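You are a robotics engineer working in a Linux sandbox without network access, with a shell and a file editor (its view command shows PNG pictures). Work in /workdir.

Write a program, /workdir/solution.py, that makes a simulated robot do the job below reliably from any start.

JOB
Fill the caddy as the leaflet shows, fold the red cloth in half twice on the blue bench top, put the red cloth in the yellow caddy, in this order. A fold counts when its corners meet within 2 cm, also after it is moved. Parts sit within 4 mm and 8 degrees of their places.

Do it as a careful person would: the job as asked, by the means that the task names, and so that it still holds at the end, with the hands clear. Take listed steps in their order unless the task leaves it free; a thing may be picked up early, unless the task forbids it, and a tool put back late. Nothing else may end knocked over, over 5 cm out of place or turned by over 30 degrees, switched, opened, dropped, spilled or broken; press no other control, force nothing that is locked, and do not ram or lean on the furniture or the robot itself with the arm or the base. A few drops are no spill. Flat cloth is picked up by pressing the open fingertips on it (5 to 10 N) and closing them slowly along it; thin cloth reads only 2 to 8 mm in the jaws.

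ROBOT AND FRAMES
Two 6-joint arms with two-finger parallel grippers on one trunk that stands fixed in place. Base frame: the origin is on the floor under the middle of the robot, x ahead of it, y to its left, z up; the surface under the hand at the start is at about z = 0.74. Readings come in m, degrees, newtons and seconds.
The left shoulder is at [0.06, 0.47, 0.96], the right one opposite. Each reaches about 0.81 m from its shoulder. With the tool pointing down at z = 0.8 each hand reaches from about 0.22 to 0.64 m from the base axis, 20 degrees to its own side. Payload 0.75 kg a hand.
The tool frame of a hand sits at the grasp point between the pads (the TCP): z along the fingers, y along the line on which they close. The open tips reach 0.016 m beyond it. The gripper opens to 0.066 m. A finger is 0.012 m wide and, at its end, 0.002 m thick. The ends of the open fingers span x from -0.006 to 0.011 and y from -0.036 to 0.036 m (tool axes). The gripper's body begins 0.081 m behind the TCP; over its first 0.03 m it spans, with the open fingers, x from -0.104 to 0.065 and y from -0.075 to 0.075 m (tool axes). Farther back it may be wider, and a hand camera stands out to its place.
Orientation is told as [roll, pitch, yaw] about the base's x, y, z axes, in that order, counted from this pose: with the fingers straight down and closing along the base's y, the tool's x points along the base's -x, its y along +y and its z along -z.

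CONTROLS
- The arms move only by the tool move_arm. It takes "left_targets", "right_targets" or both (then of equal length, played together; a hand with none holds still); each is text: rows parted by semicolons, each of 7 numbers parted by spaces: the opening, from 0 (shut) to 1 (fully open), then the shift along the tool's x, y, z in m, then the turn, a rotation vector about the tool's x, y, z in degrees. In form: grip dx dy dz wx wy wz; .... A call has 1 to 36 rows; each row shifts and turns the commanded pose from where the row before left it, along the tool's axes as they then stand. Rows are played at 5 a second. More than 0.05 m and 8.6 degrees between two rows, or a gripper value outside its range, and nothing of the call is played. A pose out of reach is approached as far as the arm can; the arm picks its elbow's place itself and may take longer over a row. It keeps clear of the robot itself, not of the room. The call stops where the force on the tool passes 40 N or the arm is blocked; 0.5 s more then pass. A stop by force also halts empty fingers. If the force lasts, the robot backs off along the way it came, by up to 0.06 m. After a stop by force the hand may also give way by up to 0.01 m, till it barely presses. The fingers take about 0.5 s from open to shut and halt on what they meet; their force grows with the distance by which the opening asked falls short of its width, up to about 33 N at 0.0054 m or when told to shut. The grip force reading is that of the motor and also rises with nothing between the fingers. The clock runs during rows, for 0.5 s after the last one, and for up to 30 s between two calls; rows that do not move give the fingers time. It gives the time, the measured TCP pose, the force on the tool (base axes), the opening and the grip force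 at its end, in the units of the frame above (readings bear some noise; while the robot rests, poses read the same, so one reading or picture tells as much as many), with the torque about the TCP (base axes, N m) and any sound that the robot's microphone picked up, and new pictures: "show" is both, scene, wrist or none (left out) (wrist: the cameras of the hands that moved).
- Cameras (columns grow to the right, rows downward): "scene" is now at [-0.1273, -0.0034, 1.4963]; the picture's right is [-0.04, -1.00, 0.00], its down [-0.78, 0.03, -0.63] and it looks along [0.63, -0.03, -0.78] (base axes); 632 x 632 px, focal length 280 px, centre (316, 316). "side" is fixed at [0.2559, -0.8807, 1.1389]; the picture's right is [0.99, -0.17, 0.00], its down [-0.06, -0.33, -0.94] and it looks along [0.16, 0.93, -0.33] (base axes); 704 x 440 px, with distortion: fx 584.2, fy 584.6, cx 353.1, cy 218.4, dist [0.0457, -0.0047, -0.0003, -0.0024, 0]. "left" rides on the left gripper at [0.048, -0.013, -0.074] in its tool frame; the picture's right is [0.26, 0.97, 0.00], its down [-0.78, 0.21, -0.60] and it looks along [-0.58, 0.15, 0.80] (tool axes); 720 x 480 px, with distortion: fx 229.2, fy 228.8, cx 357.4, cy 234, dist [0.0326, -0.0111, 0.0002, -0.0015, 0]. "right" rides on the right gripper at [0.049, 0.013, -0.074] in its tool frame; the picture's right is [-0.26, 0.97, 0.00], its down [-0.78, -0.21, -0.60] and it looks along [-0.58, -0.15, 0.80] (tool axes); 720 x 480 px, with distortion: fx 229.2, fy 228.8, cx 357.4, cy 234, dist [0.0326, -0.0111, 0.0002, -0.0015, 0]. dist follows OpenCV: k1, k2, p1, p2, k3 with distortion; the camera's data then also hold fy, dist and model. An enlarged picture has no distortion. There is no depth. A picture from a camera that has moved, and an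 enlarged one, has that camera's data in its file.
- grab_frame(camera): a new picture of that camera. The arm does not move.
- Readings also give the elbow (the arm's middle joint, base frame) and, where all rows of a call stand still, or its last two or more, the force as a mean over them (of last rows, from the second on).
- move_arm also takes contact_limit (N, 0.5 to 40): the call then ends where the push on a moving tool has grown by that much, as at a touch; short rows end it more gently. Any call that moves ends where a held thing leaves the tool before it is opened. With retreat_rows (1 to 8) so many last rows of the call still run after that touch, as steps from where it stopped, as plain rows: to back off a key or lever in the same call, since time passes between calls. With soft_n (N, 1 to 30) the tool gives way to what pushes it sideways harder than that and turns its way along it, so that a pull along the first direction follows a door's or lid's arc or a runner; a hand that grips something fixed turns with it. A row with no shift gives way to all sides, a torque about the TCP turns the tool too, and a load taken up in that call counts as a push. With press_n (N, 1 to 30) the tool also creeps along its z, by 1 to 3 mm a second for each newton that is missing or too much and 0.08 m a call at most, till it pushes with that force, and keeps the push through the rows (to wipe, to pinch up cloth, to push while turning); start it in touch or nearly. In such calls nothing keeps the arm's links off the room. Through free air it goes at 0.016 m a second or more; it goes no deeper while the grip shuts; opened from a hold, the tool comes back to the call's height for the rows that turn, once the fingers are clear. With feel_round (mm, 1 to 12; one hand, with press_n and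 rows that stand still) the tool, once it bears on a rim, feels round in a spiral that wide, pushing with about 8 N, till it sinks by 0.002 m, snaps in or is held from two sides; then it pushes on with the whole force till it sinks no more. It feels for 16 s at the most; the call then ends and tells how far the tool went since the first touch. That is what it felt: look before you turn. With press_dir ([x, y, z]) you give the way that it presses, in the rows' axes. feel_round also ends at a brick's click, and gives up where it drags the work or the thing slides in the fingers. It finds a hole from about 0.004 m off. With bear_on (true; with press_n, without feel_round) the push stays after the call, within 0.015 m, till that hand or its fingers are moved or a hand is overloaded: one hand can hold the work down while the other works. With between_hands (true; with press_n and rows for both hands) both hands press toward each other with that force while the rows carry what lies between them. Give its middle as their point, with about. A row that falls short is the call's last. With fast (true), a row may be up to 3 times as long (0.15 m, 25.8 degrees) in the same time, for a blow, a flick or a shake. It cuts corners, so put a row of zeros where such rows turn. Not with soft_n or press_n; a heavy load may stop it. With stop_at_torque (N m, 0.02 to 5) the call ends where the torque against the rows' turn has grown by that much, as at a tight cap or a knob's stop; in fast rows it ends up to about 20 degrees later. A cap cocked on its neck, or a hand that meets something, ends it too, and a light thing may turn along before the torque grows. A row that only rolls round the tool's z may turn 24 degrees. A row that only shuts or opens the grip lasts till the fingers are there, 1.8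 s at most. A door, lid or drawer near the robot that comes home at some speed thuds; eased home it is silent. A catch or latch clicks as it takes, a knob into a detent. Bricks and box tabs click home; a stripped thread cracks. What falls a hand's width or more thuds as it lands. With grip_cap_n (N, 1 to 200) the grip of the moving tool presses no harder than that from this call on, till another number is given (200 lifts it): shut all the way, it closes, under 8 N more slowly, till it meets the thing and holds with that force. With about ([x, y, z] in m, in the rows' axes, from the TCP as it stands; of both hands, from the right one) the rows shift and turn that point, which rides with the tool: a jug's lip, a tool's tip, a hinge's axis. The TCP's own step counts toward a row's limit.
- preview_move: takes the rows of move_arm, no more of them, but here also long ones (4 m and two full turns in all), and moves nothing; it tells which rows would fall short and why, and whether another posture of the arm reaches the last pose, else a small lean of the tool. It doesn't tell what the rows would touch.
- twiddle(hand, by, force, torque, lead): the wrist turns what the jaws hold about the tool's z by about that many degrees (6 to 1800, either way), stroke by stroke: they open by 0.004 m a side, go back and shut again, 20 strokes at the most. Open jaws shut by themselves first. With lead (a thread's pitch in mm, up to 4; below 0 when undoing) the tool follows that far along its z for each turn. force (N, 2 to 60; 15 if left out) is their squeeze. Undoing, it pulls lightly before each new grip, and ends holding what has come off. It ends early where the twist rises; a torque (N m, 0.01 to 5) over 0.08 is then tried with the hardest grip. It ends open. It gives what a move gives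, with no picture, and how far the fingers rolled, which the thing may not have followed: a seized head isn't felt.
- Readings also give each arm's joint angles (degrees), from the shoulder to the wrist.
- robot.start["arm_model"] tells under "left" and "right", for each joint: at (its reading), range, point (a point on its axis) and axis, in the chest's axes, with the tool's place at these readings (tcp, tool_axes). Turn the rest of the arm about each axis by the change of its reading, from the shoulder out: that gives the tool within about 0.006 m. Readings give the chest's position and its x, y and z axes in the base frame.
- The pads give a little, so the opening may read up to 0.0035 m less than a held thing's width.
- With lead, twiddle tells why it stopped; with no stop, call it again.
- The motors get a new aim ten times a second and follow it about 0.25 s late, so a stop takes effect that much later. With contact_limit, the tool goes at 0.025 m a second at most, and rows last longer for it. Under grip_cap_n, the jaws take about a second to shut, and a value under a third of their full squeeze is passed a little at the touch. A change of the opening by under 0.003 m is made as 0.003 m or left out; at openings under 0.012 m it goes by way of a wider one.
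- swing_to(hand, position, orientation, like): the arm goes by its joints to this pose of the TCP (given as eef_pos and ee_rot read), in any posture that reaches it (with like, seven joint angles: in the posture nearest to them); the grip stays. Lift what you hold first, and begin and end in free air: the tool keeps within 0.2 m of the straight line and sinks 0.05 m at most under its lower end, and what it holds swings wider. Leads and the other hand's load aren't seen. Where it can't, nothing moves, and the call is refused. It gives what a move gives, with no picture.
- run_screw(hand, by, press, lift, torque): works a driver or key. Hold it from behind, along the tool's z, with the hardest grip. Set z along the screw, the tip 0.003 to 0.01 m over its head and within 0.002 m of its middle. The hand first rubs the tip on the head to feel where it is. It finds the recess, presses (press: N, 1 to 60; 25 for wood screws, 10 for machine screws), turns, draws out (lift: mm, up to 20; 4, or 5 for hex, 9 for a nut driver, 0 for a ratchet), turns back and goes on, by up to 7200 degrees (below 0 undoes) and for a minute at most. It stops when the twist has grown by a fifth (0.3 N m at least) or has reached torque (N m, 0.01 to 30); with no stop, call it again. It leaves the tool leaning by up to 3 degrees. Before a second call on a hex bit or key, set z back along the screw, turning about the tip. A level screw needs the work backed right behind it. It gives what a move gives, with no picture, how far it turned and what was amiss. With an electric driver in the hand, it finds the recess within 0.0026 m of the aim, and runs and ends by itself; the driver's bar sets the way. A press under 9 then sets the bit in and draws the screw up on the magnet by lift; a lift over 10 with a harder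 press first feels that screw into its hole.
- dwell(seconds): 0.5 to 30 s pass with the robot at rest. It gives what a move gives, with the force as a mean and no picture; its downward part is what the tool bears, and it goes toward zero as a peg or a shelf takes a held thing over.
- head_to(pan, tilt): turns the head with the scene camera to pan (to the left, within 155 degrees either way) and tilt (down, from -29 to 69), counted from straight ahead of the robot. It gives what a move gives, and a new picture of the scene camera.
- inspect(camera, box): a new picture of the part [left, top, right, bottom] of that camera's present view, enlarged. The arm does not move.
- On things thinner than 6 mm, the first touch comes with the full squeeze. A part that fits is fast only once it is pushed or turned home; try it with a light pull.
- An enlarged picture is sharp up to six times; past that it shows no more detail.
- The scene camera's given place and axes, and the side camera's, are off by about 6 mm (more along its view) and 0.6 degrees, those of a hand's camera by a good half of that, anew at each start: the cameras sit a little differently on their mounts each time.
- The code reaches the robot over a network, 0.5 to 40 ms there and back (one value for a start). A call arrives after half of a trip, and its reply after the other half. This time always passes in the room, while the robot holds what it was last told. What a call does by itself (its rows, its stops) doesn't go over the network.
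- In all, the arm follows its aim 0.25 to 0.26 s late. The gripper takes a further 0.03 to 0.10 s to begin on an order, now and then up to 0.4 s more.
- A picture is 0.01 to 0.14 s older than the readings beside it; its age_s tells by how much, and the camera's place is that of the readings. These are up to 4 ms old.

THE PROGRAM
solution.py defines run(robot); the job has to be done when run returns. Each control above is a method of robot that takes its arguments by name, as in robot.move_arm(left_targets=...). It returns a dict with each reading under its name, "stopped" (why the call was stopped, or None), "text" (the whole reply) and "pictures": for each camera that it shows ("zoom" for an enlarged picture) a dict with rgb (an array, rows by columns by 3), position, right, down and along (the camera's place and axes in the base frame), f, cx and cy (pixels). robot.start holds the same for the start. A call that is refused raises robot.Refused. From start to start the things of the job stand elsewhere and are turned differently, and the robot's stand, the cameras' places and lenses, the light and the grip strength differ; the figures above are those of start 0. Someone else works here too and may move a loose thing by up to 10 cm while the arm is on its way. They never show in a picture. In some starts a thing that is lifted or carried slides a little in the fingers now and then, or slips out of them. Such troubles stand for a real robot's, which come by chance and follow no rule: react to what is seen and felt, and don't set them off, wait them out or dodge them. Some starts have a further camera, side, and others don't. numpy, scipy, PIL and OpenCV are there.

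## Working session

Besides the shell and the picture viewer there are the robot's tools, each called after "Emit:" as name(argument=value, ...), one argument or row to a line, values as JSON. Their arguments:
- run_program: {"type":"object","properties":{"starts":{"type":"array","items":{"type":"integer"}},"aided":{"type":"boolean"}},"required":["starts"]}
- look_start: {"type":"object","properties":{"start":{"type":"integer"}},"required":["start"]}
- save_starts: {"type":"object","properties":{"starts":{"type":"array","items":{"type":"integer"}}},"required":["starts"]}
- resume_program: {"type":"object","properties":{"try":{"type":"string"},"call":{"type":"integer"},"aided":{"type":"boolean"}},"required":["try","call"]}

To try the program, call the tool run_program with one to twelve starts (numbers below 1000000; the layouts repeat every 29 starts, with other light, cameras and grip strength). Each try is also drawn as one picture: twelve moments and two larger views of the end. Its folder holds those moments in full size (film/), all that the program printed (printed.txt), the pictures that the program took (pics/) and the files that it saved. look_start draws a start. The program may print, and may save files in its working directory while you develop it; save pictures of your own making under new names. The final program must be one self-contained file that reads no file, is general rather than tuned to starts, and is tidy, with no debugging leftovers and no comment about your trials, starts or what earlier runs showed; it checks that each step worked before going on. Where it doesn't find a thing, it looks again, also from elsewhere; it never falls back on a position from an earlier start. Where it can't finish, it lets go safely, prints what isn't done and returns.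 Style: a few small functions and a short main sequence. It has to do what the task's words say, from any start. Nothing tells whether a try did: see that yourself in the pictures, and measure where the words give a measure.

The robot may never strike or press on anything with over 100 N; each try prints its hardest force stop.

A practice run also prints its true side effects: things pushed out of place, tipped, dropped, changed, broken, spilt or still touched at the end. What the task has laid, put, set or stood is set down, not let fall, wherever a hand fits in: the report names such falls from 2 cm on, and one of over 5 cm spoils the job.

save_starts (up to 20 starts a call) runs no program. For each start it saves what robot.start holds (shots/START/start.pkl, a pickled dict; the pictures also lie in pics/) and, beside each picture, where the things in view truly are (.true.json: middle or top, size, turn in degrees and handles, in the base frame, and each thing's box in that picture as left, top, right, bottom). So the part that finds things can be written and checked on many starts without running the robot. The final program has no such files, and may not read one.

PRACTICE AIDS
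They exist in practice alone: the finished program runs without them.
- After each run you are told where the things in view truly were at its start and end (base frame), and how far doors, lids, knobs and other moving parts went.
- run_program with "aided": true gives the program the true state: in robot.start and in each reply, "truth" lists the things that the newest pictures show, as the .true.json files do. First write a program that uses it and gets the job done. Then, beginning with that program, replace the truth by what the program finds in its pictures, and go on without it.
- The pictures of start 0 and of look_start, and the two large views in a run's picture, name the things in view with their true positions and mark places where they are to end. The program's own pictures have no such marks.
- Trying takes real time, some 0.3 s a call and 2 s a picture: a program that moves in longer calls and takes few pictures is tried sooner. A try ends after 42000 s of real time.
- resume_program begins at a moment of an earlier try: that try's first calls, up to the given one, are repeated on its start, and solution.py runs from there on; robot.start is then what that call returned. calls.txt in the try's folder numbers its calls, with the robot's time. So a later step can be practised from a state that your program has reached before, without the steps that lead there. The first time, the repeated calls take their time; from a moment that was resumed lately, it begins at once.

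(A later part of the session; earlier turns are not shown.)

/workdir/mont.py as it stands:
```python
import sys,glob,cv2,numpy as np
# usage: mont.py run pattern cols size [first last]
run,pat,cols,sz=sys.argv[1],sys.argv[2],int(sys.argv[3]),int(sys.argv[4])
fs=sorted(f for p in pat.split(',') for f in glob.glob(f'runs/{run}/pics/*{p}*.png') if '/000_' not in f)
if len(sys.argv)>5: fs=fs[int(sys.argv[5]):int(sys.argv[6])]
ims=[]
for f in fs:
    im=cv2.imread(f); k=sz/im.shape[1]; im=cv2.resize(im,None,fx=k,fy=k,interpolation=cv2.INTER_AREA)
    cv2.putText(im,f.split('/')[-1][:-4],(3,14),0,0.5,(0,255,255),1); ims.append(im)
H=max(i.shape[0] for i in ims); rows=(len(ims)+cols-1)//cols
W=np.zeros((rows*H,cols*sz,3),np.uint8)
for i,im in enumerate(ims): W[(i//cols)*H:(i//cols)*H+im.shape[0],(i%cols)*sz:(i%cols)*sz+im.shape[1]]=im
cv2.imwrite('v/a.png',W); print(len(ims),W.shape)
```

Emit:
run_program(
  starts=[4,33,13],
  aided=true,
)

```text
start 4: the program ran to its end; ended at 120 s after 86 calls; force stops 0; side effects: none; picture: runs/007_start4/film.png
truly, at the start (base frame, m): red capped bottle middle [0.252, -0.052, 0.782], turned -31.0 degrees; green capped bottle middle [0.256, 0.159, 0.782], turned 145.0 degrees; blue capped bottle middle [0.381, -0.259, 0.782], turned -142.0 degrees; purple capped bottle middle [0.441, 0.159, 0.782], turned 21.0 degrees; small spirit bottle middle [0.338, 0.136, 0.785], turned -162.0 degrees; thermometer case middle [0.622, 0.222, 0.807], turned -84.0 degrees; black labelling marker middle [0.617, 0.27, 0.807], turned -84.0 degrees; red cloth middle [0.404, 0.432, 0.741], its own corners [[0.226, 0.61, 0.741], [0.275, 0.23, 0.742], [0.573, 0.26, 0.741], [0.523, 0.638, 0.741]], 100% lying open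; blue bench top top [0.56, 0.305, 0.74], turned -90.0 degrees; yellow caddy top [0.468, -0.044, 0.745], turned -177.0 degrees; yellow caddy middle [0.44, -0.045, 0.757], turned -177.0 degrees; pen stand middle [0.62, 0.246, 0.755], turned -84.0 degrees; leaflet middle [0.776, 0.413, 0.873], turned -86.0 degrees
truly, at the end (base frame, m): red capped bottle middle [0.252, -0.052, 0.782], turned -31.0 degrees; green capped bottle middle [0.256, 0.159, 0.782], turned 145.0 degrees; blue capped bottle middle [0.381, -0.259, 0.782], turned -142.0 degrees; purple capped bottle middle [0.441, 0.159, 0.782], turned 21.0 degrees; small spirit bottle middle [0.338, 0.136, 0.785], turned -162.0 degrees; thermometer case middle [0.622, 0.222, 0.807], turned -84.0 degrees; black labelling marker middle [0.617, 0.27, 0.807], turned -84.0 degrees; red cloth middle [0.404, 0.432, 0.741], its own corners [[0.226, 0.61, 0.741], [0.275, 0.23, 0.742], [0.573, 0.26, 0.741], [0.523, 0.638, 0.741]], 100% lying open; blue bench top top [0.56, 0.305, 0.74], turned -90.0 degrees; yellow caddy top [0.468, -0.044, 0.745], turned -177.0 degrees; blue cool pack middle [0.31, -0.705, 0.748], turned -6.0 degrees

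start 33: the program ran to its end; ended at 120 s after 86 calls; force stops 0; side effects: none; picture: runs/007_start33/film.png
truly, at the start (base frame, m): red capped bottle middle [0.252, -0.052, 0.782], turned -31.0 degrees; green capped bottle middle [0.256, 0.159, 0.782], turned 145.0 degrees; blue capped bottle middle [0.381, -0.259, 0.782], turned -142.0 degrees; purple capped bottle middle [0.441, 0.159, 0.782], turned 21.0 degrees; small spirit bottle middle [0.338, 0.136, 0.785], turned -162.0 degrees; thermometer case middle [0.622, 0.222, 0.807], turned -84.0 degrees; black labelling marker middle [0.617, 0.27, 0.807], turned -84.0 degrees; red cloth middle [0.404, 0.432, 0.741], its own corners [[0.226, 0.61, 0.741], [0.275, 0.23, 0.742], [0.573, 0.26, 0.741], [0.523, 0.638, 0.741]], 100% lying open; blue bench top top [0.56, 0.305, 0.74], turned -90.0 degrees; yellow caddy top [0.468, -0.044, 0.745], turned -177.0 degrees; yellow caddy middle [0.44, -0.045, 0.757], turned -177.0 degrees; pen stand middle [0.62, 0.246, 0.755], turned -84.0 degrees
truly, at the end (base frame, m): red capped bottle middle [0.252, -0.052, 0.782], turned -31.0 degrees; green capped bottle middle [0.256, 0.159, 0.782], turned 145.0 degrees; blue capped bottle middle [0.381, -0.259, 0.782], turned -142.0 degrees; purple capped bottle middle [0.441, 0.159, 0.782], turned 21.0 degrees; small spirit bottle middle [0.338, 0.136, 0.785], turned -162.0 degrees; thermometer case middle [0.622, 0.222, 0.807], turned -84.0 degrees; black labelling marker middle [0.617, 0.27, 0.807], turned -84.0 degrees; red cloth middle [0.404, 0.432, 0.741], its own corners [[0.226, 0.61, 0.741], [0.275, 0.23, 0.742], [0.573, 0.26, 0.741], [0.523, 0.638, 0.741]], 100% lying open; blue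 bench top top [0.56, 0.305, 0.74], turned -90.0 degrees; yellow caddy top [0.468, -0.044, 0.745], turned -177.0 degrees; blue cool pack middle [0.31, -0.705, 0.748], turned -6.0 degrees

start 13: the program ran to its end; ended at 102 s after 86 calls; force stops 0; side effects: none; picture: runs/007_start13/film.png
truly, at the start (base frame, m): red capped bottle middle [0.283, -0.189, 0.782], turned -89.0 degrees; green capped bottle middle [0.312, -0.008, 0.782], turned -150.0 degrees; blue capped bottle middle [0.361, -0.354, 0.782], turned -113.0 degrees; purple capped bottle middle [0.32, -0.129, 0.782], turned 176.0 degrees; small spirit bottle middle [0.489, 0.02, 0.785], turned 104.0 degrees; thermometer case middle [0.65, 0.046, 0.807], turned -92.0 degrees; black labelling marker middle [0.651, 0.094, 0.807], turned -92.0 degrees; red cloth middle [0.447, 0.284, 0.741], its own corners [[0.285, 0.476, 0.741], [0.302, 0.094, 0.742], [0.6, 0.098, 0.741], [0.583, 0.479, 0.741]], 100% lying open; blue bench top top [0.61, 0.155, 0.74], turned -90.0 degrees; yellow caddy top [0.505, -0.122, 0.745], turned -90.0 degrees; pen stand middle [0.651, 0.07, 0.755], turned -92.0 degrees; yellow caddy middle [0.505, -0.15, 0.757], turned -90.0 degrees
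truly, at the end (base frame, m): red capped bottle middle [0.283, -0.189, 0.782], turned -89.0 degrees; green capped bottle middle [0.312, -0.008, 0.782], turned -150.0 degrees; blue capped bottle middle [0.361, -0.354, 0.782], turned -113.0 degrees; purple capped bottle middle [0.32, -0.129, 0.782], turned 176.0 degrees; small spirit bottle middle [0.489, 0.02, 0.785], turned 104.0 degrees; thermometer case middle [0.65, 0.046, 0.807], turned -92.0 degrees; black labelling marker middle [0.651, 0.094, 0.807], turned -92.0 degrees; red cloth middle [0.447, 0.284, 0.741], its own corners [[0.285, 0.476, 0.741], [0.302, 0.094, 0.742], [0.6, 0.098, 0.741], [0.583, 0.479, 0.741]], 100% lying open; blue bench top top [0.61, 0.155, 0.74], turned -90.0 degrees; yellow caddy top [0.505, -0.122, 0.745], turned -90.0 degrees; blue cool pack middle [0.36, -0.855, 0.748], turned -6.0 degrees
```

```bash
cd /workdir; ls -la runs/007*/d.pkl; df -h . | tail -1; python3 mont.py 007_start33 right,left 5 360 4 24
```

```text
-rw-r--r-- 1 agent agent 80141943 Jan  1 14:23 runs/007_start13/d.pkl
-rw-r--r-- 1 agent agent 80141940 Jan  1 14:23 runs/007_start33/d.pkl
-rw-r--r-- 1 agent agent 80142101 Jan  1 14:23 runs/007_start4/d.pkl
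/dev/vda        252G  2.2G   80G   3% /
20 (960, 1800, 3)
```

View /workdir/v/a.png

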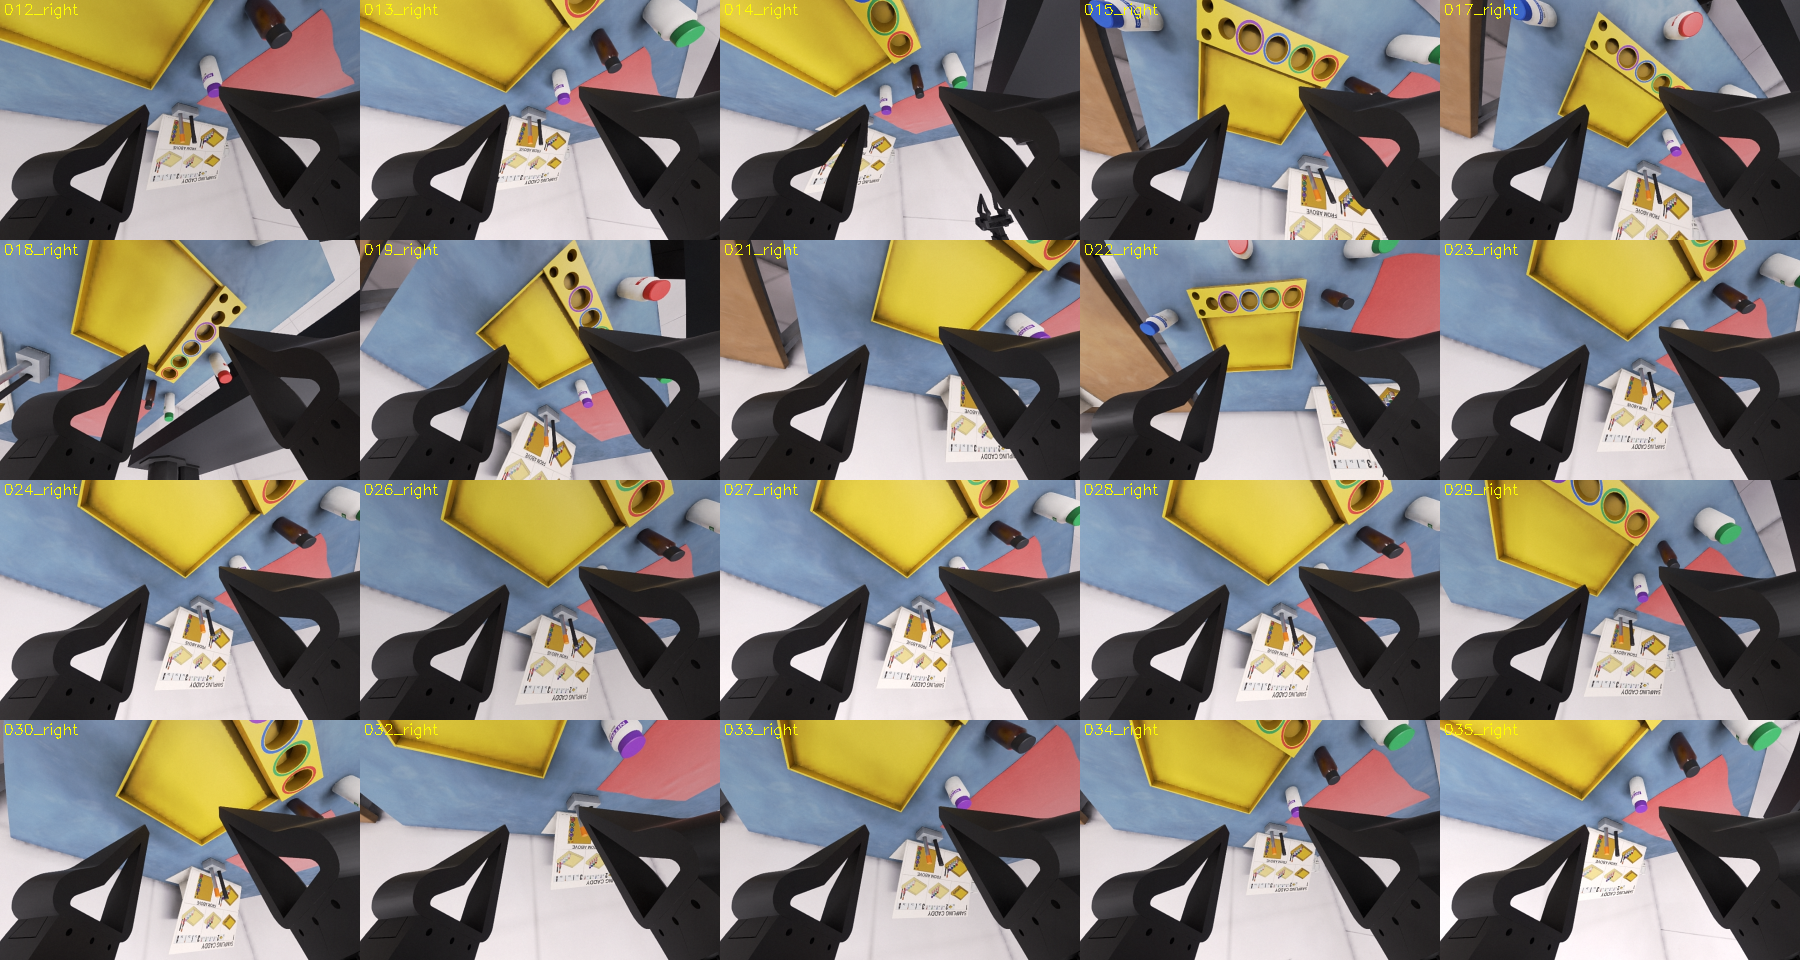

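```bash
cd /workdir; cat > src/vis0.py <<'E'
import numpy as np, cv2
from scipy.spatial.transform import Rotation
def turn(v): return Rotation.from_rotvec(v).as_matrix()
def frame(R=np.eye(3),p=(0,0,0)):
    T=np.eye(4); T[:3,:3]=R; T[:3,3]=p; return T
def nudge(x): return frame(turn(x[3:6]),x[:3])
def twist(T): return np.r_[T[:3,3],Rotation.from_matrix(T[:3,:3]).as_rotvec()]
def apply(T,P): return P@T[:3,:3].T+T[:3,3]
inv=np.linalg.inv
class View:
    def __init__(s,pic):
        s.rgb=pic['rgb'].astype(np.float32)
        s.pose=frame(Rotation.from_matrix(np.c_[pic['right'],pic['down'],pic['along']]).as_matrix(),pic['position'])
        s.f=np.array([pic['f'],pic.get('fy',pic['f'])]); s.c=np.array([pic['cx'],pic['cy']])-OFF
        s.dist=np.array(pic.get('dist',np.zeros(5)),float)
    def pixel(s,P):
        z=P[...,2:]; q=P[...,:2]/np.maximum(z,1e-3); q=np.clip(q,-2.2,2.2); x,y=q[...,0],q[...,1]; r=np.minimum(x*x+y*y,4)
        k1,k2,p1,p2,k3=s.dist; k=1+r*(k1+r*(k2+r*k3))
        return np.stack([x*k+2*p1*x*y+p2*(r+2*x*x),y*k+p1*(r+2*y*y)+2*p2*x*y],-1)*s.f+s.c
    def sample(s,img,uv,fill=np.nan):
        uv=uv.astype(np.float32)
        return cv2.remap(img,uv[...,0],uv[...,1],cv2.INTER_LINEAR,borderValue=(fill,)*3)
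OFF=0.5
HOLES={'red':(.1,-.099,.0185),'green':(.1,-.052,.0185),'blue':(.1,-.005,.0185),'purple':(.1,.042,.0185),'spirit':(.1,.079,.0135),'thermometer':(.0825,.109,.00775),'marker':(.1175,.109,.00775)}
def caddy_edges(wall=.0255,ring=.0225,H=HOLES):
    A=[];B=[]
    def line(a,b,z,n):
        t=(np.arange(n)+.5)[:,None]/n; a=np.r_[a,z]; b=np.r_[b,z]; m=a+(b-a)*t; d=(b-a)/np.linalg.norm(b-a)*5e-4
        A.append(m-d);B.append(m+d)
    c=[(.07,-.124),(.13,-.124),(.13,.124),(.07,.124)]
    for i in range(4): line(c[i],c[(i+1)%4],.034,[10,36][i%2])
    c=[(.06,.124),(-.13,.124),(-.13,-.124),(.06,-.124)]
    for i in range(3): line(c[i],c[i+1],wall,28)
    for x,y,r in H.values():
        r=ring if r>.015 else r
        a=-np.arange(24)*np.pi/12; m=np.c_[x+r*np.cos(a),y+r*np.sin(a),0*a+.034]; d=np.c_[np.sin(a),-np.cos(a),0*a]*5e-4
        A.append(m-d);B.append(m+d)
    return np.stack([np.vstack(A),np.vstack(B)])
def yellow(rgb): return np.minimum(rgb[...,0],rgb[...,1])-rgb[...,2]
def caddy_fit(v,T,sig,E,reaches=(14,8,5,3,3),dbg=None):
    """T: caddy in camera frame"""
    Y=cv2.GaussianBlur(yellow(v.rgb),(0,0),0.8); top=np.percentile(Y,98); Y=Y/top
    dark=cv2.GaussianBlur(v.rgb.max(2),(0,0),0.8)
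    x=np.zeros(6)
    def px(x): return v.pixel(apply(nudge(x)@T,E))
    for reach in reaches:
        a,b=px(x); m=(a+b)/2; t=b-a; n=np.c_[-t[:,1],t[:,0]]; n/=np.linalg.norm(n,axis=1,keepdims=True)+1e-9
        s=np.arange(-reach-2,reach+2.1,.5); uv=m[:,None]+s[None,:,None]*n[:,None]
        pr=v.sample(Y,uv); ok=np.isfinite(pr).all(1)&(apply(nudge(x)@T,E[0])[:,2]>.02); pr=np.nan_to_num(pr)
        g=pr[:,:-4]-pr[:,4:]; ss=s[2:-2]
        k=np.argmax((g*(pr[:,:-4]>.4)*np.exp(-.5*(ss/reach)**2))[:,1:-1],1)+1; i=np.arange(len(k))
        g0,g1,g2=g[i,k-1],g[i,k],g[i,k+1]
        off=ss[k]+.25*np.clip((g0-g2)/np.minimum(g0-2*g1+g2,-1e-6),-2,2)
        ok&=(g1>.12)&(pr[i,k]>.4)&(g1>=g0)&(g1>=g2)
        tgt=m+off[:,None]*n
        if ok.sum()<12: return None
        for it in range(4):
            f=lambda x:((px(x).mean(0)-tgt)*n).sum(1)[ok]
            r=f(x); J=np.stack([(f(x+1e-5*e)-r)/1e-5 for e in np.eye(6)],1)
            sc=reach/(3 if it<2 else 5); w=1/(1+(r/sc)**2)**2/ (2*sc)**2
            Hh=J.T@(J*w[:,None])+np.diag(1/sig**2)
            x=x-np.linalg.solve(Hh,J.T@(w*r)+x/sig**2)
    r=f(x); good=np.abs(r)<1
    if dbg is not None: dbg.update(m=px(x).mean(0),ok=ok,r=r,tgt=tgt,n=n)
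    return nudge(x)@T,Hh,good.sum(),np.sqrt(np.mean(r[good]**2))
def coarse(v,T,E,span=7):
    Y=yellow(v.rgb); top=np.percentile(Y,98); S=np.clip(Y/top*2-.4,-.4,.6)*(v.rgb.max(2)>70)
    S=cv2.GaussianBlur(S.astype('f4'),(0,0),2)
    P=apply(T,E); best=[]
    g=np.radians(np.arange(-span,span+.1,1)); W=np.stack(np.meshgrid(g,g,g[::2]),-1).reshape(-1,3)
    a,b=v.pixel(np.einsum('kij,snj->skni',turn(W),P[:,::2])); m=(a+b)/2; t=b-a; n=np.stack([-t[...,1],t[...,0]],-1); n/=np.linalg.norm(n,axis=-1,keepdims=True)+1e-9
    sc=np.nansum(v.sample(S,m-3*n)-v.sample(S,m+3*n),1)
    return frame(turn(W[np.argmax(sc)]))@T
E
cat > t1.py <<'E'
import sys,pickle; sys.path.insert(0,'src')
from vis0 import *
np.set_printoptions(precision=2,suppress=True,linewidth=170)
E=caddy_edges()
res={}
for s in [4,33,13]:
    d=pickle.load(open(f'runs/007_start{s}/d.pkl','rb')); t=d['T']['yellow caddy']
    W=frame(turn([0,0,np.radians(t['yaw'])]),[*t['centre'][:2],.74])
    v=View(d['scene']); T,H,n,rms=caddy_fit(v,inv(v.pose)@W,np.r_[[.01]*3,[.02]*3],E,(30,20,14,8,5,3,3))
    print(s,'scene',twist(inv(v.pose)@W@inv(T))*np.r_[[1e3]*3,[57.3]*3],n,rms,np.sqrt(np.diag(inv(H)))*np.r_[[1e3]*3,[57.3]*3])
    res[s]=[];ims=[]
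    for h,pic,r,cmd in d['obs']:
        v=View(pic); T0=inv(v.pose)@W; T1=coarse(v,T0,E); dbg={}
        o=caddy_fit(v,T1,np.r_[[.01]*3,[.05]*3],E,dbg=dbg)
        if o is None: print('none'); continue
        T,H,n,rms=o
        cam=W@inv(T)
        res[s].append(dict(h=h,cam=cam,nom=v.pose,H=H,n=n,r=r,cmd=cmd,rms=rms))
        e=np.r_[(cam-v.pose)[:3,3]*1e3,np.degrees(twist(cam@inv(v.pose))[3:])]
        if s==4: print(h[0],np.array(r[h+'_joint angles'])[[0,1,3,4,5,6]].round(),e.round(1),n,round(rms,2),(np.sqrt(np.diag(inv(H)))*np.r_[[1e3]*3,[57.3]*3]).round(1)[[0,2,3]])
    res[s].append(d['model'])
pickle.dump(res,open('v/cal.pkl','wb'))
E
python3 t1.py
```

```text
4 scene [ 1.49 -0.05  3.13 -0.62  0.58 -0.65] 200 0.3166092040957333 [1.66 1.32 0.56 0.08 0.1  0.07]
r [57. 38. 63. -6. 50. 11.] [-0.3  1.2  0.2 -2.2 -2.3  1.8] 50 0.08 [6.6 9.3 1. ]
r [58. 40. 60. -6. 51. 12.] [-0.5  0.4 -0.3 -2.1 -2.3  1.9] 50 0.08 [6.4 9.3 1. ]
r [57. 40. 63. -6. 50. 12.] [-0.4  1.  -0.  -2.1 -2.3  2. ] 52 0.09 [6.5 9.5 1. ]
r [57. 39. 60. -5. 54. 11.] [-0.5  0.6 -0.3 -2.1 -2.2  1.9] 54 0.08 [6.6 9.5 1. ]
r [57. 40. 63. -5. 50. 11.] [-0.4  0.9 -0.  -2.1 -2.3  1.9] 52 0.08 [6.5 9.5 1. ]
r [55. 33. 72.  1. 48. -3.] [ 4.   1.3 -0.8 -1.8 -1.8  2.1] 70 0.1 [4.3 1.7 0.5]
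r [ 58.  23.  85.  10.  46. -19.] [ 4.4  1.8 -1.7 -1.6 -2.1  2.3] 102 0.26 [1.2 1.2 0.3]
r [53. 36. 63.  0. 82. 19.] [ 3.6  1.  -1.  -1.7 -1.2  2.3] 218 0.29 [1.2 0.3 0.1]
r [52. 28. 70.  0. 84.  3.] [ 4.5  0.4 -1.9 -1.4 -1.2  2.1] 211 0.31 [1.8 0.3 0.2]
r [ 47.  36.  62.  -0.  84. -93.] [ 2.2  6.2  0.6 -1.6 -1.   2.1] 129 0.37 [1.4 0.5 0.2]
r [ 45.  32.  66.  -0.  85. -23.] [ 0.9  2.8 -0.3 -1.7 -1.5  2.3] 116 0.31 [1.5 0.4 0.3]
r [38. 30. 70. -0. 67.  2.] [ 2.2  0.3 -0.2 -2.  -1.1  2.4] 67 0.13 [2.8 2.1 0.4]
r [59. 36. 52.  0. 91. 48.] [ 3.  -0.3 -2.6 -1.6 -1.4  2. ] 220 0.34 [1.8 0.4 0.2]
r [ 45.  40.  51.   3.  75. -11.] [ 3.4  1.4 -0.2 -2.  -1.4  1.9] 81 0.15 [2.8 0.9 0.3]
r [ 46.  43.  46.   3.  76. -11.] [ 4.2  1.1 -0.1 -1.9 -1.3  1.9] 78 0.16 [3.7 0.9 0.3]
r [ 45.  43.  49.   3.  75. -11.] [ 3.4  1.6  0.5 -1.8 -1.4  2. ] 84 0.16 [1.9 0.7 0.3]
r [ 45.  43.  44.   3.  80. -11.] [ 3.6  2.2 -0.6 -1.9 -1.3  1.9] 89 0.12 [2.5 0.8 0.3]
r [ 45.  43.  50.   3.  75. -11.] [ 4.   1.  -0.3 -1.8 -1.3  2.1] 91 0.17 [1.8 0.6 0.3]
r [61. 37. 58. -4. 74. 14.] [ 4.   1.1 -1.4 -1.6 -1.7  2.1] 144 0.25 [1.  0.7 0.2]
r [ 41.  32.  73.   4.  62. -17.] [ 3.1  1.4 -0.1 -1.9 -1.2  2.4] 110 0.23 [1.2 0.5 0.2]
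r [ 54.  44.  49. -14.  60.  27.] [ 2.1  0.3 -1.5 -2.4 -1.8  1.8] 44 0.07 [5.3 3.5 1.2]
r [53. 42. 48. -4. 74. 10.] [ 3.3  0.9 -0.9 -1.8 -1.6  1.8] 69 0.12 [3.6 1.1 0.5]
r [ 59.  22.  83. -10.  50.  22.] [ 5.2  0.6 -0.1 -2.  -1.6  2.2] 103 0.2 [1.8 0.9 0.3]
r [55. 34. 66.  2. 51. -5.] [ 2.2  1.7 -1.4 -2.  -2.2  1.9] 53 0.07 [7.  2.2 0.6]
r [ 56.  19.  86.  12.  50. -24.] [ 4.5  2.2 -2.2 -1.6 -2.1  2.1] 96 0.26 [1.7 1.6 0.3]
r [48. 18. 88. -9. 47. 18.] [ 2.7  0.1 -0.3 -2.2 -1.4  2.3] 67 0.09 [4.5 2.4 0.5]
r [40. 36. 52. -0. 91. 25.] [ 1.7 -0.8 -1.6 -1.6 -1.   2. ] 62 0.1 [5.2 3.8 0.5]
r [40. 38. 48. -0. 93. 26.] [ 2.1 -0.6 -0.8 -1.7 -0.9  1.9] 61 0.09 [5.  3.4 0.6]
r [40. 39. 50. -0. 92. 25.] [ 1.9 -0.7 -0.8 -1.6 -1.   2. ] 56 0.11 [5.4 4.  0.5]
r [40. 38. 44. -0. 97. 25.] [ 2.1 -0.9 -2.2 -1.6 -0.9  1.8] 64 0.12 [5.8 4.  0.5]
r [40. 39. 50. -0. 92. 25.] [ 1.8 -0.5 -1.  -1.7 -0.9  2. ] 61 0.09 [4.8 3.7 0.5]
r [56. 43. 49.  0. 85. 21.] [ 3.5  0.8 -1.6 -1.8 -1.3  2. ] 188 0.22 [1.  0.4 0.2]
r [55. 15. 95.  2. 57. -6.] [ 4.9  1.5 -0.6 -1.7 -1.5  2.5] 213 0.31 [0.8 0.3 0.2]
r [55. 38. 52. -0. 79.  3.] [ 2.9  1.1 -1.4 -1.8 -1.6  2. ] 135 0.15 [1.3 0.8 0.3]
r [47. 39. 51.  1. 68. -2.] [ 2.4  1.8 -0.4 -2.2 -1.6  1.8] 56 0.07 [8.2 2.1 0.6]
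r [61. 43. 49. -3. 72. 11.] [ 5.  -0.2 -1.4 -1.6 -1.8  1.9] 105 0.21 [1.  1.  0.3]
r [54. 25. 75.  0. 83. 74.] [ 0.7 -1.2 -2.2 -1.5 -1.2  2.5] 196 0.36 [1.3 0.6 0.2]
r [52. 25. 75. -1. 67.  2.] [ 3.4  1.7 -0.9 -1.9 -1.5  2. ] 164 0.18 [1.3 0.5 0.2]
l [50. 39. 51.  1. 78. -2.] [-4.9 -7.2 -1.3 -1.2 -0.3  3.4] 123 0.28 [1.3 0.6 0.3]
l [50. 38. 55.  1. 76. -3.] [-4.6 -7.4 -2.2 -1.2 -0.3  3.5] 162 0.33 [1.2 0.5 0.3]
l [50. 38. 52.  1. 77. -3.] [-4.4 -7.2 -2.4 -1.2 -0.1  3.5] 166 0.31 [1.4 0.6 0.3]
l [50. 38. 45.  1. 83. -3.] [-4.2 -7.7 -2.8 -1.2 -0.1  3.4] 172 0.27 [1.8 0.7 0.3]
l [50. 38. 50.  1. 78. -3.] [-4.1 -7.9 -1.  -1.2 -0.1  3.4] 158 0.29 [1.5 0.6 0.3]
l [61. 43. 51. -2. 62.  4.] [-2.3 -5.7 -1.3 -1.8  0.9  3.1] 168 0.27 [1.1 0.7 0.2]
l [47. 41. 52. -3. 60.  5.] [ 1.2 -2.5 -2.4 -2.6  0.8  2.6] 58 0.07 [7.6 2.  0.4]
l [ 46.  44.  47.  10.  64. -22.] [-0.7 -4.6 -1.6 -1.8  0.9  3.2] 98 0.18 [3.7 1.3 0.3]
l [60. 48. 48. -8. 53. 16.] [ 1.  -1.9  2.4 -2.7  1.9  2.2] 58 0.06 [6.4 1.9 0.7]
l [ 56.  42.  50.  -0.  85. -70.] [-5.5 -2.8 -3.  -1.4 -0.4  3.4] 152 0.34 [1.1 0.4 0.2]
l [61. 42. 51.  2. 67. -6.] [-3.  -5.4 -1.5 -1.6  0.8  3.2] 178 0.29 [1.1 0.8 0.3]
l [49. 43. 49. -1. 56.  1.] [ 0.7  0.3  0.2 -2.7  1.4  2.4] 47 0.05 [8.5 9.1 0.5]
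l [ 63.  40.  52. -12.  64.  26.] [-0.6 -6.  -1.2 -2.3  0.8  2.7] 117 0.17 [1.8 0.8 0.3]
l [ 56.  44.  47.  10.  66. -24.] [-3.3 -4.6 -0.7 -1.5  1.   3.3] 134 0.26 [1.7 1.2 0.3]
l [ 55.  44.  51.  11.  65. -26.] [-3.4 -4.9 -0.9 -1.4  0.9  3.4] 140 0.24 [1.3 1.1 0.3]
l [ 55.  44.  47.  10.  66. -25.] [-3.4 -4.6 -0.7 -1.4  1.   3.3] 135 0.26 [1.7 1.2 0.3]
l [ 55.  45.  40.  10.  72. -24.] [-2.8 -4.6 -1.6 -1.5  1.1  3.2] 131 0.29 [2.4 1.5 0.3]
l [ 55.  44.  46.  10.  67. -24.] [-3.  -4.8  0.1 -1.5  1.   3.2] 136 0.25 [1.7 1.2 0.3]
l [ 51.  43.  51.   0.  86. -12.] [-5.4 -5.7 -4.6 -1.2 -0.9  3.3] 118 0.22 [1.  0.4 0.3]
l [ 54.  29.  80.   3.  59. -10.] [-3.1 -5.6 -2.9 -1.4  0.1  3.4] 185 0.3 [0.7 0.3 0.2]
l [52. 40. 50. -3. 78. 11.] [-2.4 -5.4 -3.1 -1.6  0.1  3. ] 167 0.25 [1.4 0.5 0.2]
l [63. 41. 51.  0. 75. -1.] [-2.7 -4.9 -1.8 -1.7  0.4  3.4] 187 0.31 [0.8 0.6 0.2]
l [65. 42. 49. -7. 63. 15.] [-2.3 -5.1 -0.8 -2.1  1.1  2.8] 153 0.28 [1.2 0.9 0.3]
l [51. 40. 52. -1. 77.  4.] [-3.7 -7.5 -2.5 -1.4 -0.3  3.4] 161 0.3 [1.3 0.5 0.3]
l [56. 41. 51.  0. 84. 92.] [ 0.9 -1.7 -2.1 -1.5 -0.1  3.1] 139 0.21 [1.1 0.7 0.2]
l [53. 41. 51. -2. 76.  5.] [-2.1 -5.4 -2.6 -1.6  0.   3.3] 184 0.24 [1.1 0.4 0.2]
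l [ 63.  42.  48.   8.  65. -17.] [-2.4 -3.7  0.5 -1.6  1.5  3.1] 137 0.23 [1.4 1.6 0.4]
l [ 62.  42.  51.   8.  63. -19.] [-2.7 -4.1  0.3 -1.6  1.3  3.2] 125 0.21 [1.3 1.5 0.3]
l [ 63.  43.  47.   8.  65. -18.] [-2.8 -3.4  0.7 -1.7  1.5  3.1] 134 0.21 [1.4 1.6 0.4]
l [ 63.  44.  40.   8.  71. -17.] [-2.3 -3.6  0.6 -1.7  1.6  3. ] 130 0.22 [1.8 1.9 0.4]
l [ 63.  44.  46.   8.  66. -18.] [-2.5 -4.   1.5 -1.7  1.5  3.1] 133 0.23 [1.3 1.5 0.4]
l [ 59.  44.  48.   0.  88. -73.] [-6.  -1.4 -3.9 -1.5 -0.4  3.3] 191 0.35 [0.9 0.4 0.3]
l [65. 45. 50.  1. 61. -3.] [-2.7 -5.   0.2 -1.8  1.2  3. ] 137 0.24 [1.2 1.2 0.4]
l [46. 40. 51. -3. 70.  8.] [ 0.1 -4.  -3.6 -2.1  0.2  2.8] 60 0.09 [5.7 3.  0.4]
l [46. 45. 49.  1. 75. -6.] [-0.8 -4.8 -2.6 -1.5  0.   3.3] 122 0.32 [1.9 1.  0.3]
l [ 61.  43.  53.   0.  79. -47.] [-4.9 -2.5 -3.3 -1.5 -0.1  3.4] 185 0.35 [0.6 0.5 0.2]
l [54. 45. 50. -3. 66.  9.] [-1.6 -5.6 -1.8 -1.8  0.4  3.1] 132 0.26 [1.7 0.5 0.2]
l [ 60.  45.  50.   6.  69. -20.] [-3.3 -3.8 -1.4 -1.5  0.7  3.5] 151 0.28 [0.9 1.  0.3]
33 scene [-4.46  4.59  3.37  0.19  0.31 -0.32] 217 0.26816375826112604 [1.84 1.47 0.59 0.09 0.11 0.07]
13 scene [ 3.18  0.32  2.17 -0.03  0.1   0.58] 195 0.3075428457972305 [2.17 2.26 0.99 0.12 0.13 0.09]
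```

```bash
cd /workdir; cat > t2.py <<'E'
import sys,pickle; sys.path.insert(0,'src')
from vis0 import *
np.set_printoptions(precision=2,suppress=True,linewidth=190)
res=pickle.load(open('v/cal.pkl','rb'))
JJ=[0,1,3,4,5,6]
def joints(m,q):
    T=np.eye(4); out=[]
    for j in JJ:
        p=np.array(m['point'][j])+[0,0,.96]; a=np.array(m['axis'][j]); a/=np.linalg.norm(a)
        out.append((apply(T,p),T[:3,:3]@a))
        R=turn(a*np.radians(q[j]-m['at'][j])); T=T@frame(R,p-R@p)
    return out,apply(T,np.array(m['tcp'])+[0,0,.96]),T[:3,:3]@np.array(m['tool_axes']).T
def feats(o,m,mode):
    h=o['h']; q=o['r'][h+'_joint angles']; js,tcp,Rt=joints(m[h],q); c=o['nom'][:3,3]; Rc=o['nom'][:3,:3]
    col=lambda p,a: np.r_[Rc.T@np.cross(a,c-p),Rc.T@a]
    F=[];S=[]
    for p,a in js: F.append(col(p,a)); S.append(.03)
    for e in np.eye(6): F.append(e); S.append(.003 if e[:3].any() else .007)
    for e in np.eye(3): F.append(np.r_[Rc.T@e,0,0,0]); S.append(.002 if e[2]==0 else .001)
    F.append(col(np.array([.45,0,0]),np.array([0,0,1.]))); S.append(.005)
    com=tcp-0.1*Rt[:,2]
    if 'g' in mode:
        for j in [1,2,3,4]:
            p,a=js[j]; F.append(col(p,a)*(np.cross(com-p,[0,0,-1])@a)); S.append(.1 if j<3 else .3)
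    if 'k' in mode:
        for j in range(6): F.append(col(*js[j])*np.radians(q[JJ[j]]-[50,35,60,0,70,0][j])); S.append(.02)
    if 'f' in mode:
        Fo=np.array(o['r'][h+'_force']); To=np.array(o['r'][h+'_torque'])
        for j in range(6):
            p,a=js[j]; F.append(col(p,a)*((np.cross(tcp-p,Fo)+To)@a)); S.append(.003 if j<3 else .02)
    if 'b' in mode:
        for e in np.eye(3)[:2]: F.append(col(js[0][0],e)); S.append(.02)
    return np.array(F).T,np.array(S)
U=np.r_[[1e3]*3,[57.3]*3]
for mode in ['','g','gk','gf','gb']:
  for s in res:
    m=res[s][-1]
    for h in ['right','left']:
        O=[o for o in res[s][:-1] if o['h']==h and o['n']>45]
        if len(O)<5: continue
        A=0;b=0
        D=[]
        for o in O:
            F,S=feats(o,m,mode); y=twist(inv(o['nom'])@o['cam']); 
            Hm=o['H']-np.diag(1/np.r_[[.01]*3,[.05]*3]**2)+1e-3*np.eye(6)
            Hm=inv(inv(Hm)+np.diag(np.r_[[3e-4]*3,[1e-3]*3]**2))
            A=A+F.T@Hm@F; b=b+F.T@Hm@y; D.append((F,y,Hm))
        x=np.linalg.solve(A+np.diag(1/S**2),b)
        chi=np.mean([(y-F@x)@Hm@(y-F@x) for F,y,Hm in D])
        R=np.array([(y-F@x)*U for (F,y,Hm),o in zip(D,O) if o['n']>110])
        print(mode,s,h[0],len(O),'chi %.2f'%chi,R.std(0),*( ['dq',np.degrees(x[:6]).round(1),'mt',(x[6:12]*U).round(1),np.degrees(x[16:]).round(1)] if mode in('g','gb') else [np.degrees(x[20:]).round(2)]))
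E
python3 t2.py
```

```text
 4 r 37 chi 3.47 [1.08 0.65 0.45 0.12 0.17 0.13] []
 4 l 38 chi 4.55 [1.48 0.77 0.87 0.1  0.23 0.15] []
 33 r 37 chi 3.03 [0.92 0.81 0.46 0.14 0.15 0.08] []
 33 l 38 chi 4.44 [1.57 1.25 1.2  0.13 0.26 0.21] []
 13 r 38 chi 19.62 [1.56 1.02 1.34 0.19 0.29 0.18] []
 13 l 38 chi 13.62 [0.93 0.99 0.7  0.14 0.17 0.07] []
g 4 r 37 chi 3.39 [1.09 0.66 0.45 0.12 0.17 0.13] dq [ 0.4  0.1  0.1 -1.7  0.5 -1.6] mt [-1.3  1.6  0.2 -0.1  0.  -0.1] [-0.1 -0.   4.6  0.8]
g 4 l 38 chi 4.41 [1.5  0.73 0.88 0.09 0.23 0.16] dq [ 0.   0.  -0.3  0.5 -1.4  2.9] mt [-0.7 -0.6  2.7  0.   0.2  0. ] [-0.6  2.3  1.   0.9]
g 33 r 37 chi 3.00 [0.84 0.77 0.45 0.13 0.13 0.08] dq [ 0.5  0.  -0.3 -1.7  0.4 -1.9] mt [-3.3 -1.5 -2.6 -0.1  0.1  0. ] [-0.1  1.3  2.   0.3]
g 33 l 38 chi 4.31 [1.61 1.14 1.16 0.11 0.25 0.21] dq [ 0.  -0.4  1.   0.5 -1.5  2.8] mt [-3.4 -0.7  1.8  0.6 -0.2 -0.3] [ 0.2 -2.  -0.   4.4]
g 13 r 38 chi 19.22 [1.5  1.04 1.21 0.18 0.28 0.19] dq [-0.7  0.9 -2.   2.6 -0.3  1.9] mt [-0.9 -1.2 -6.1  0.3 -0.1  0.1] [-1.   4.  -3.2 -1.9]
g 13 l 38 chi 12.98 [0.92 0.98 0.65 0.13 0.16 0.07] dq [-1.4  2.7  0.6  2.9  1.1  1.5] mt [-3.8  3.5 -6.4 -0.2 -0.2 -0.2] [-3.7 -0.8  3.3  9.6]
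gk 4 r 37 chi 2.54 [0.96 0.48 0.4  0.1  0.14 0.13] [-0.46 -0.42 -0.12 -0.31  0.01 -0.16]
gk 4 l 38 chi 4.23 [1.49 0.69 0.85 0.09 0.24 0.16] [-0.06 -0.18 -0.18 -0.32 -0.09 -0.08]
gk 33 r 37 chi 2.05 [0.64 0.57 0.4  0.09 0.09 0.07] [-0.35 -0.82 -0.43  0.07 -0.32 -0.15]
gk 33 l 38 chi 3.95 [1.56 1.08 1.07 0.11 0.26 0.21] [-0.21  0.24 -0.15 -0.29 -0.07 -0.06]
gk 13 r 38 chi 14.41 [1.22 0.89 0.96 0.16 0.21 0.18] [-0.65 -1.24 -0.79 -0.18 -0.   -0.22]
gk 13 l 38 chi 12.24 [0.94 0.95 0.62 0.14 0.17 0.08] [-0.82 -0.56 -0.41 -0.41 -0.17 -0.31]
gf 4 r 37 chi 2.92 [1.1  0.69 0.43 0.11 0.17 0.13] [-0.03  0.01 -0.   -0.01  0.01 -0.07]
gf 4 l 38 chi 3.93 [1.49 0.69 0.87 0.09 0.23 0.15] [-0.02  0.01 -0.    0.13  0.01  0.41]
gf 33 r 37 chi 2.71 [0.83 0.76 0.45 0.12 0.13 0.08] [-0.    0.02 -0.01 -0.    0.01  0.44]
gf 33 l 38 chi 3.88 [1.59 1.11 1.15 0.11 0.25 0.21] [-0.03  0.01 -0.01  0.18  0.02 -0.25]
gf 13 r 38 chi 14.78 [1.51 0.92 1.1  0.19 0.29 0.17] [ 0.04  0.04 -0.01  0.26  0.04  1.55]
gf 13 l 38 chi 11.02 [0.94 0.97 0.56 0.16 0.15 0.08] [-0.04  0.05 -0.05  0.32  0.06 -1.51]
gb 4 r 37 chi 2.89 [1.02 0.66 0.41 0.11 0.17 0.14] dq [ 0.4  0.9 -0.4 -1.6  0.6 -1.6] mt [-1.5  1.8  0.4 -0.1  0.1 -0. ] [-0.4  0.8  5.9 -0.5  0.2 -0.5]
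gb 4 l 38 chi 4.39 [1.5  0.72 0.87 0.09 0.23 0.15] dq [ 0.  -0.1 -0.2  0.5 -1.4  2.9] mt [-0.7 -0.6  2.6 -0.   0.2  0. ] [-0.6  2.2  1.   1.1  0.1  0.1]
gb 33 r 37 chi 2.69 [0.84 0.67 0.42 0.11 0.13 0.09] dq [ 0.5  0.5 -0.6 -1.6  0.5 -1.8] mt [-3.4 -1.3 -2.4 -0.1  0.2  0.1] [-0.2  1.7  3.1 -0.6  0.1 -0.3]
gb 33 l 38 chi 4.28 [1.63 1.16 1.16 0.11 0.26 0.23] dq [ 0.  -0.1  0.9  0.5 -1.5  2.8] mt [-3.4 -0.7  1.9  0.7 -0.2 -0.3] [ 0.2 -1.9 -0.   4.2 -0.2 -0.1]
gb 13 r 38 chi 17.74 [1.54 1.11 1.09 0.21 0.26 0.23] dq [-0.7  2.6 -2.7  2.5 -0.3  2. ] mt [-0.5 -1.5 -5.1  0.3 -0.1  0.1] [-1.6  5.9  5.  -1.8  1.  -0.9]
gb 13 l 38 chi 12.74 [0.93 0.99 0.65 0.14 0.16 0.08] dq [-1.4  3.8  0.6  2.8  1.   1.4] mt [-4.2  3.8 -5.9 -0.1 -0.2 -0.2] [-3.6 -1.1  5.9  9.4 -1.  -0.5]
```

```bash
cd /workdir; cat > t3.py <<'E'
import sys,pickle; sys.path.insert(0,'src')
from vis0 import *
np.set_printoptions(precision=2,suppress=True,linewidth=190)
def geom(g):
    H={k:(v[0],v[1]+g[2+i],v[2]+(g[9] if i==4 else g[10] if i>4 else 0)) for i,(k,v) in enumerate(HOLES.items())}
    H['thermometer']=(H['thermometer'][0]-g[11],*H['thermometer'][1:]); H['marker']=(H['marker'][0]+g[11],*H['marker'][1:])
    return caddy_edges(.0255+g[0],.0225+g[1],H)
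def solve(items,name):
    A=0;b=0; bias=[]
    for v,T in items:
        E=geom(np.zeros(12)); dbg={}
        o=caddy_fit(v,T,np.r_[[.02]*3,[.05]*3],E,(30,20,14,8,5,3,3) if v.f[0]>1000 else (8,5,3,3),dbg)
        if o is None or o[2]<130: continue
        T=o[0]; ok=dbg['ok']&(abs(dbg['r'] if 0 else ((dbg['m']-dbg['tgt'])*dbg['n']).sum(1))<1.5)
        f=lambda x:((v.pixel(apply(nudge(x[:6])@T,geom(x[7:]))).mean(0)-dbg['tgt'])*dbg['n']).sum(1)[ok]+x[6]
        r=f(np.zeros(19)); J=np.stack([(f(1e-5*e)-r)/1e-5 for e in np.eye(19)],1)
        Jn,Jg=J[:,:7],J[:,7:]; P=np.eye(len(r))-Jn@np.linalg.pinv(Jn)
        A=A+Jg.T@P@Jg; b=b+Jg.T@P@r; bias.append((Jn,Jg,r))
    g=-np.linalg.solve(A+np.eye(12),b)
    bb=[-np.linalg.lstsq(Jn,r+Jg@g,rcond=None)[0][6] for Jn,Jg,r in bias]
    print(name,len(bias),g*1e3,'bias %.2f %.2f'%(np.mean(bb),np.std(bb)),'rms',np.mean([np.std((r+Jg@g)-Jn@np.linalg.lstsq(Jn,r+Jg@g,rcond=None)[0]) for Jn,Jg,r in bias]).round(3))
it=[]
for s in [1,2,3,4,6,8,13,15,17,21,23,28]:
    d=pickle.load(open(f'runs/004_start{s}/d.pkl','rb')); t=d['T']['yellow caddy']
    W=frame(turn([0,0,np.radians(t['yaw'])]),[*t['centre'][:2],.74]); v=View(d['caddy']); it.append((v,coarse(v,inv(v.pose)@W,caddy_edges(),2)))
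solve(it,'scene')
res=pickle.load(open('v/cal.pkl','rb'))
for s in [4,33,13]:
    d=pickle.load(open(f'runs/007_start{s}/d.pkl','rb')); t=d['T']['yellow caddy']
    W=frame(turn([0,0,np.radians(t['yaw'])]),[*t['centre'][:2],.74])
    for hh in ['right','left']:
        it=[]
        for h,pic,r,cmd in d['obs']:
            if h==hh: v=View(pic); it.append((v,coarse(v,inv(v.pose)@W,caddy_edges())))
        solve(it,f'{s}{hh}')
E
python3 t3.py
```

```text
scene 6 [-0.05  0.17  0.08  0.12  0.05  0.05  0.   -0.14 -0.1  -0.15 -0.01 -0.03] bias -0.08 0.07 rms 0.242
4right 10 [ 0.19  0.41 -0.08  0.02  0.18  0.13  0.12  0.02  0.02 -0.35 -0.23 -0.05] bias 0.13 0.08 rms 0.186
4left 27 [ 0.25  0.4   0.1   0.17  0.39  0.52  0.25  0.04  0.04 -0.36 -0.2  -0.06] bias 0.07 0.09 rms 0.18
33right 12 [ 0.19  0.41 -0.07  0.03  0.09  0.15  0.1   0.02  0.03 -0.34 -0.19 -0.05] bias 0.12 0.07 rms 0.199
33left 26 [ 0.43  0.51 -0.01  0.1   0.41  0.53  0.34  0.19  0.22 -0.36 -0.37 -0.01] bias 0.18 0.10 rms 0.182
13right 26 [ 0.68  0.44  0.32  0.4   0.44  0.31  0.14  0.05  0.02 -0.38 -0.42 -0.02] bias 0.04 0.10 rms 0.222
13left 38 [ 1.59  0.62  0.48  0.64  0.4   0.71  0.24 -0.32 -0.67 -1.3  -1.68 -0.68] bias 0.03 0.03 rms 0.26
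```

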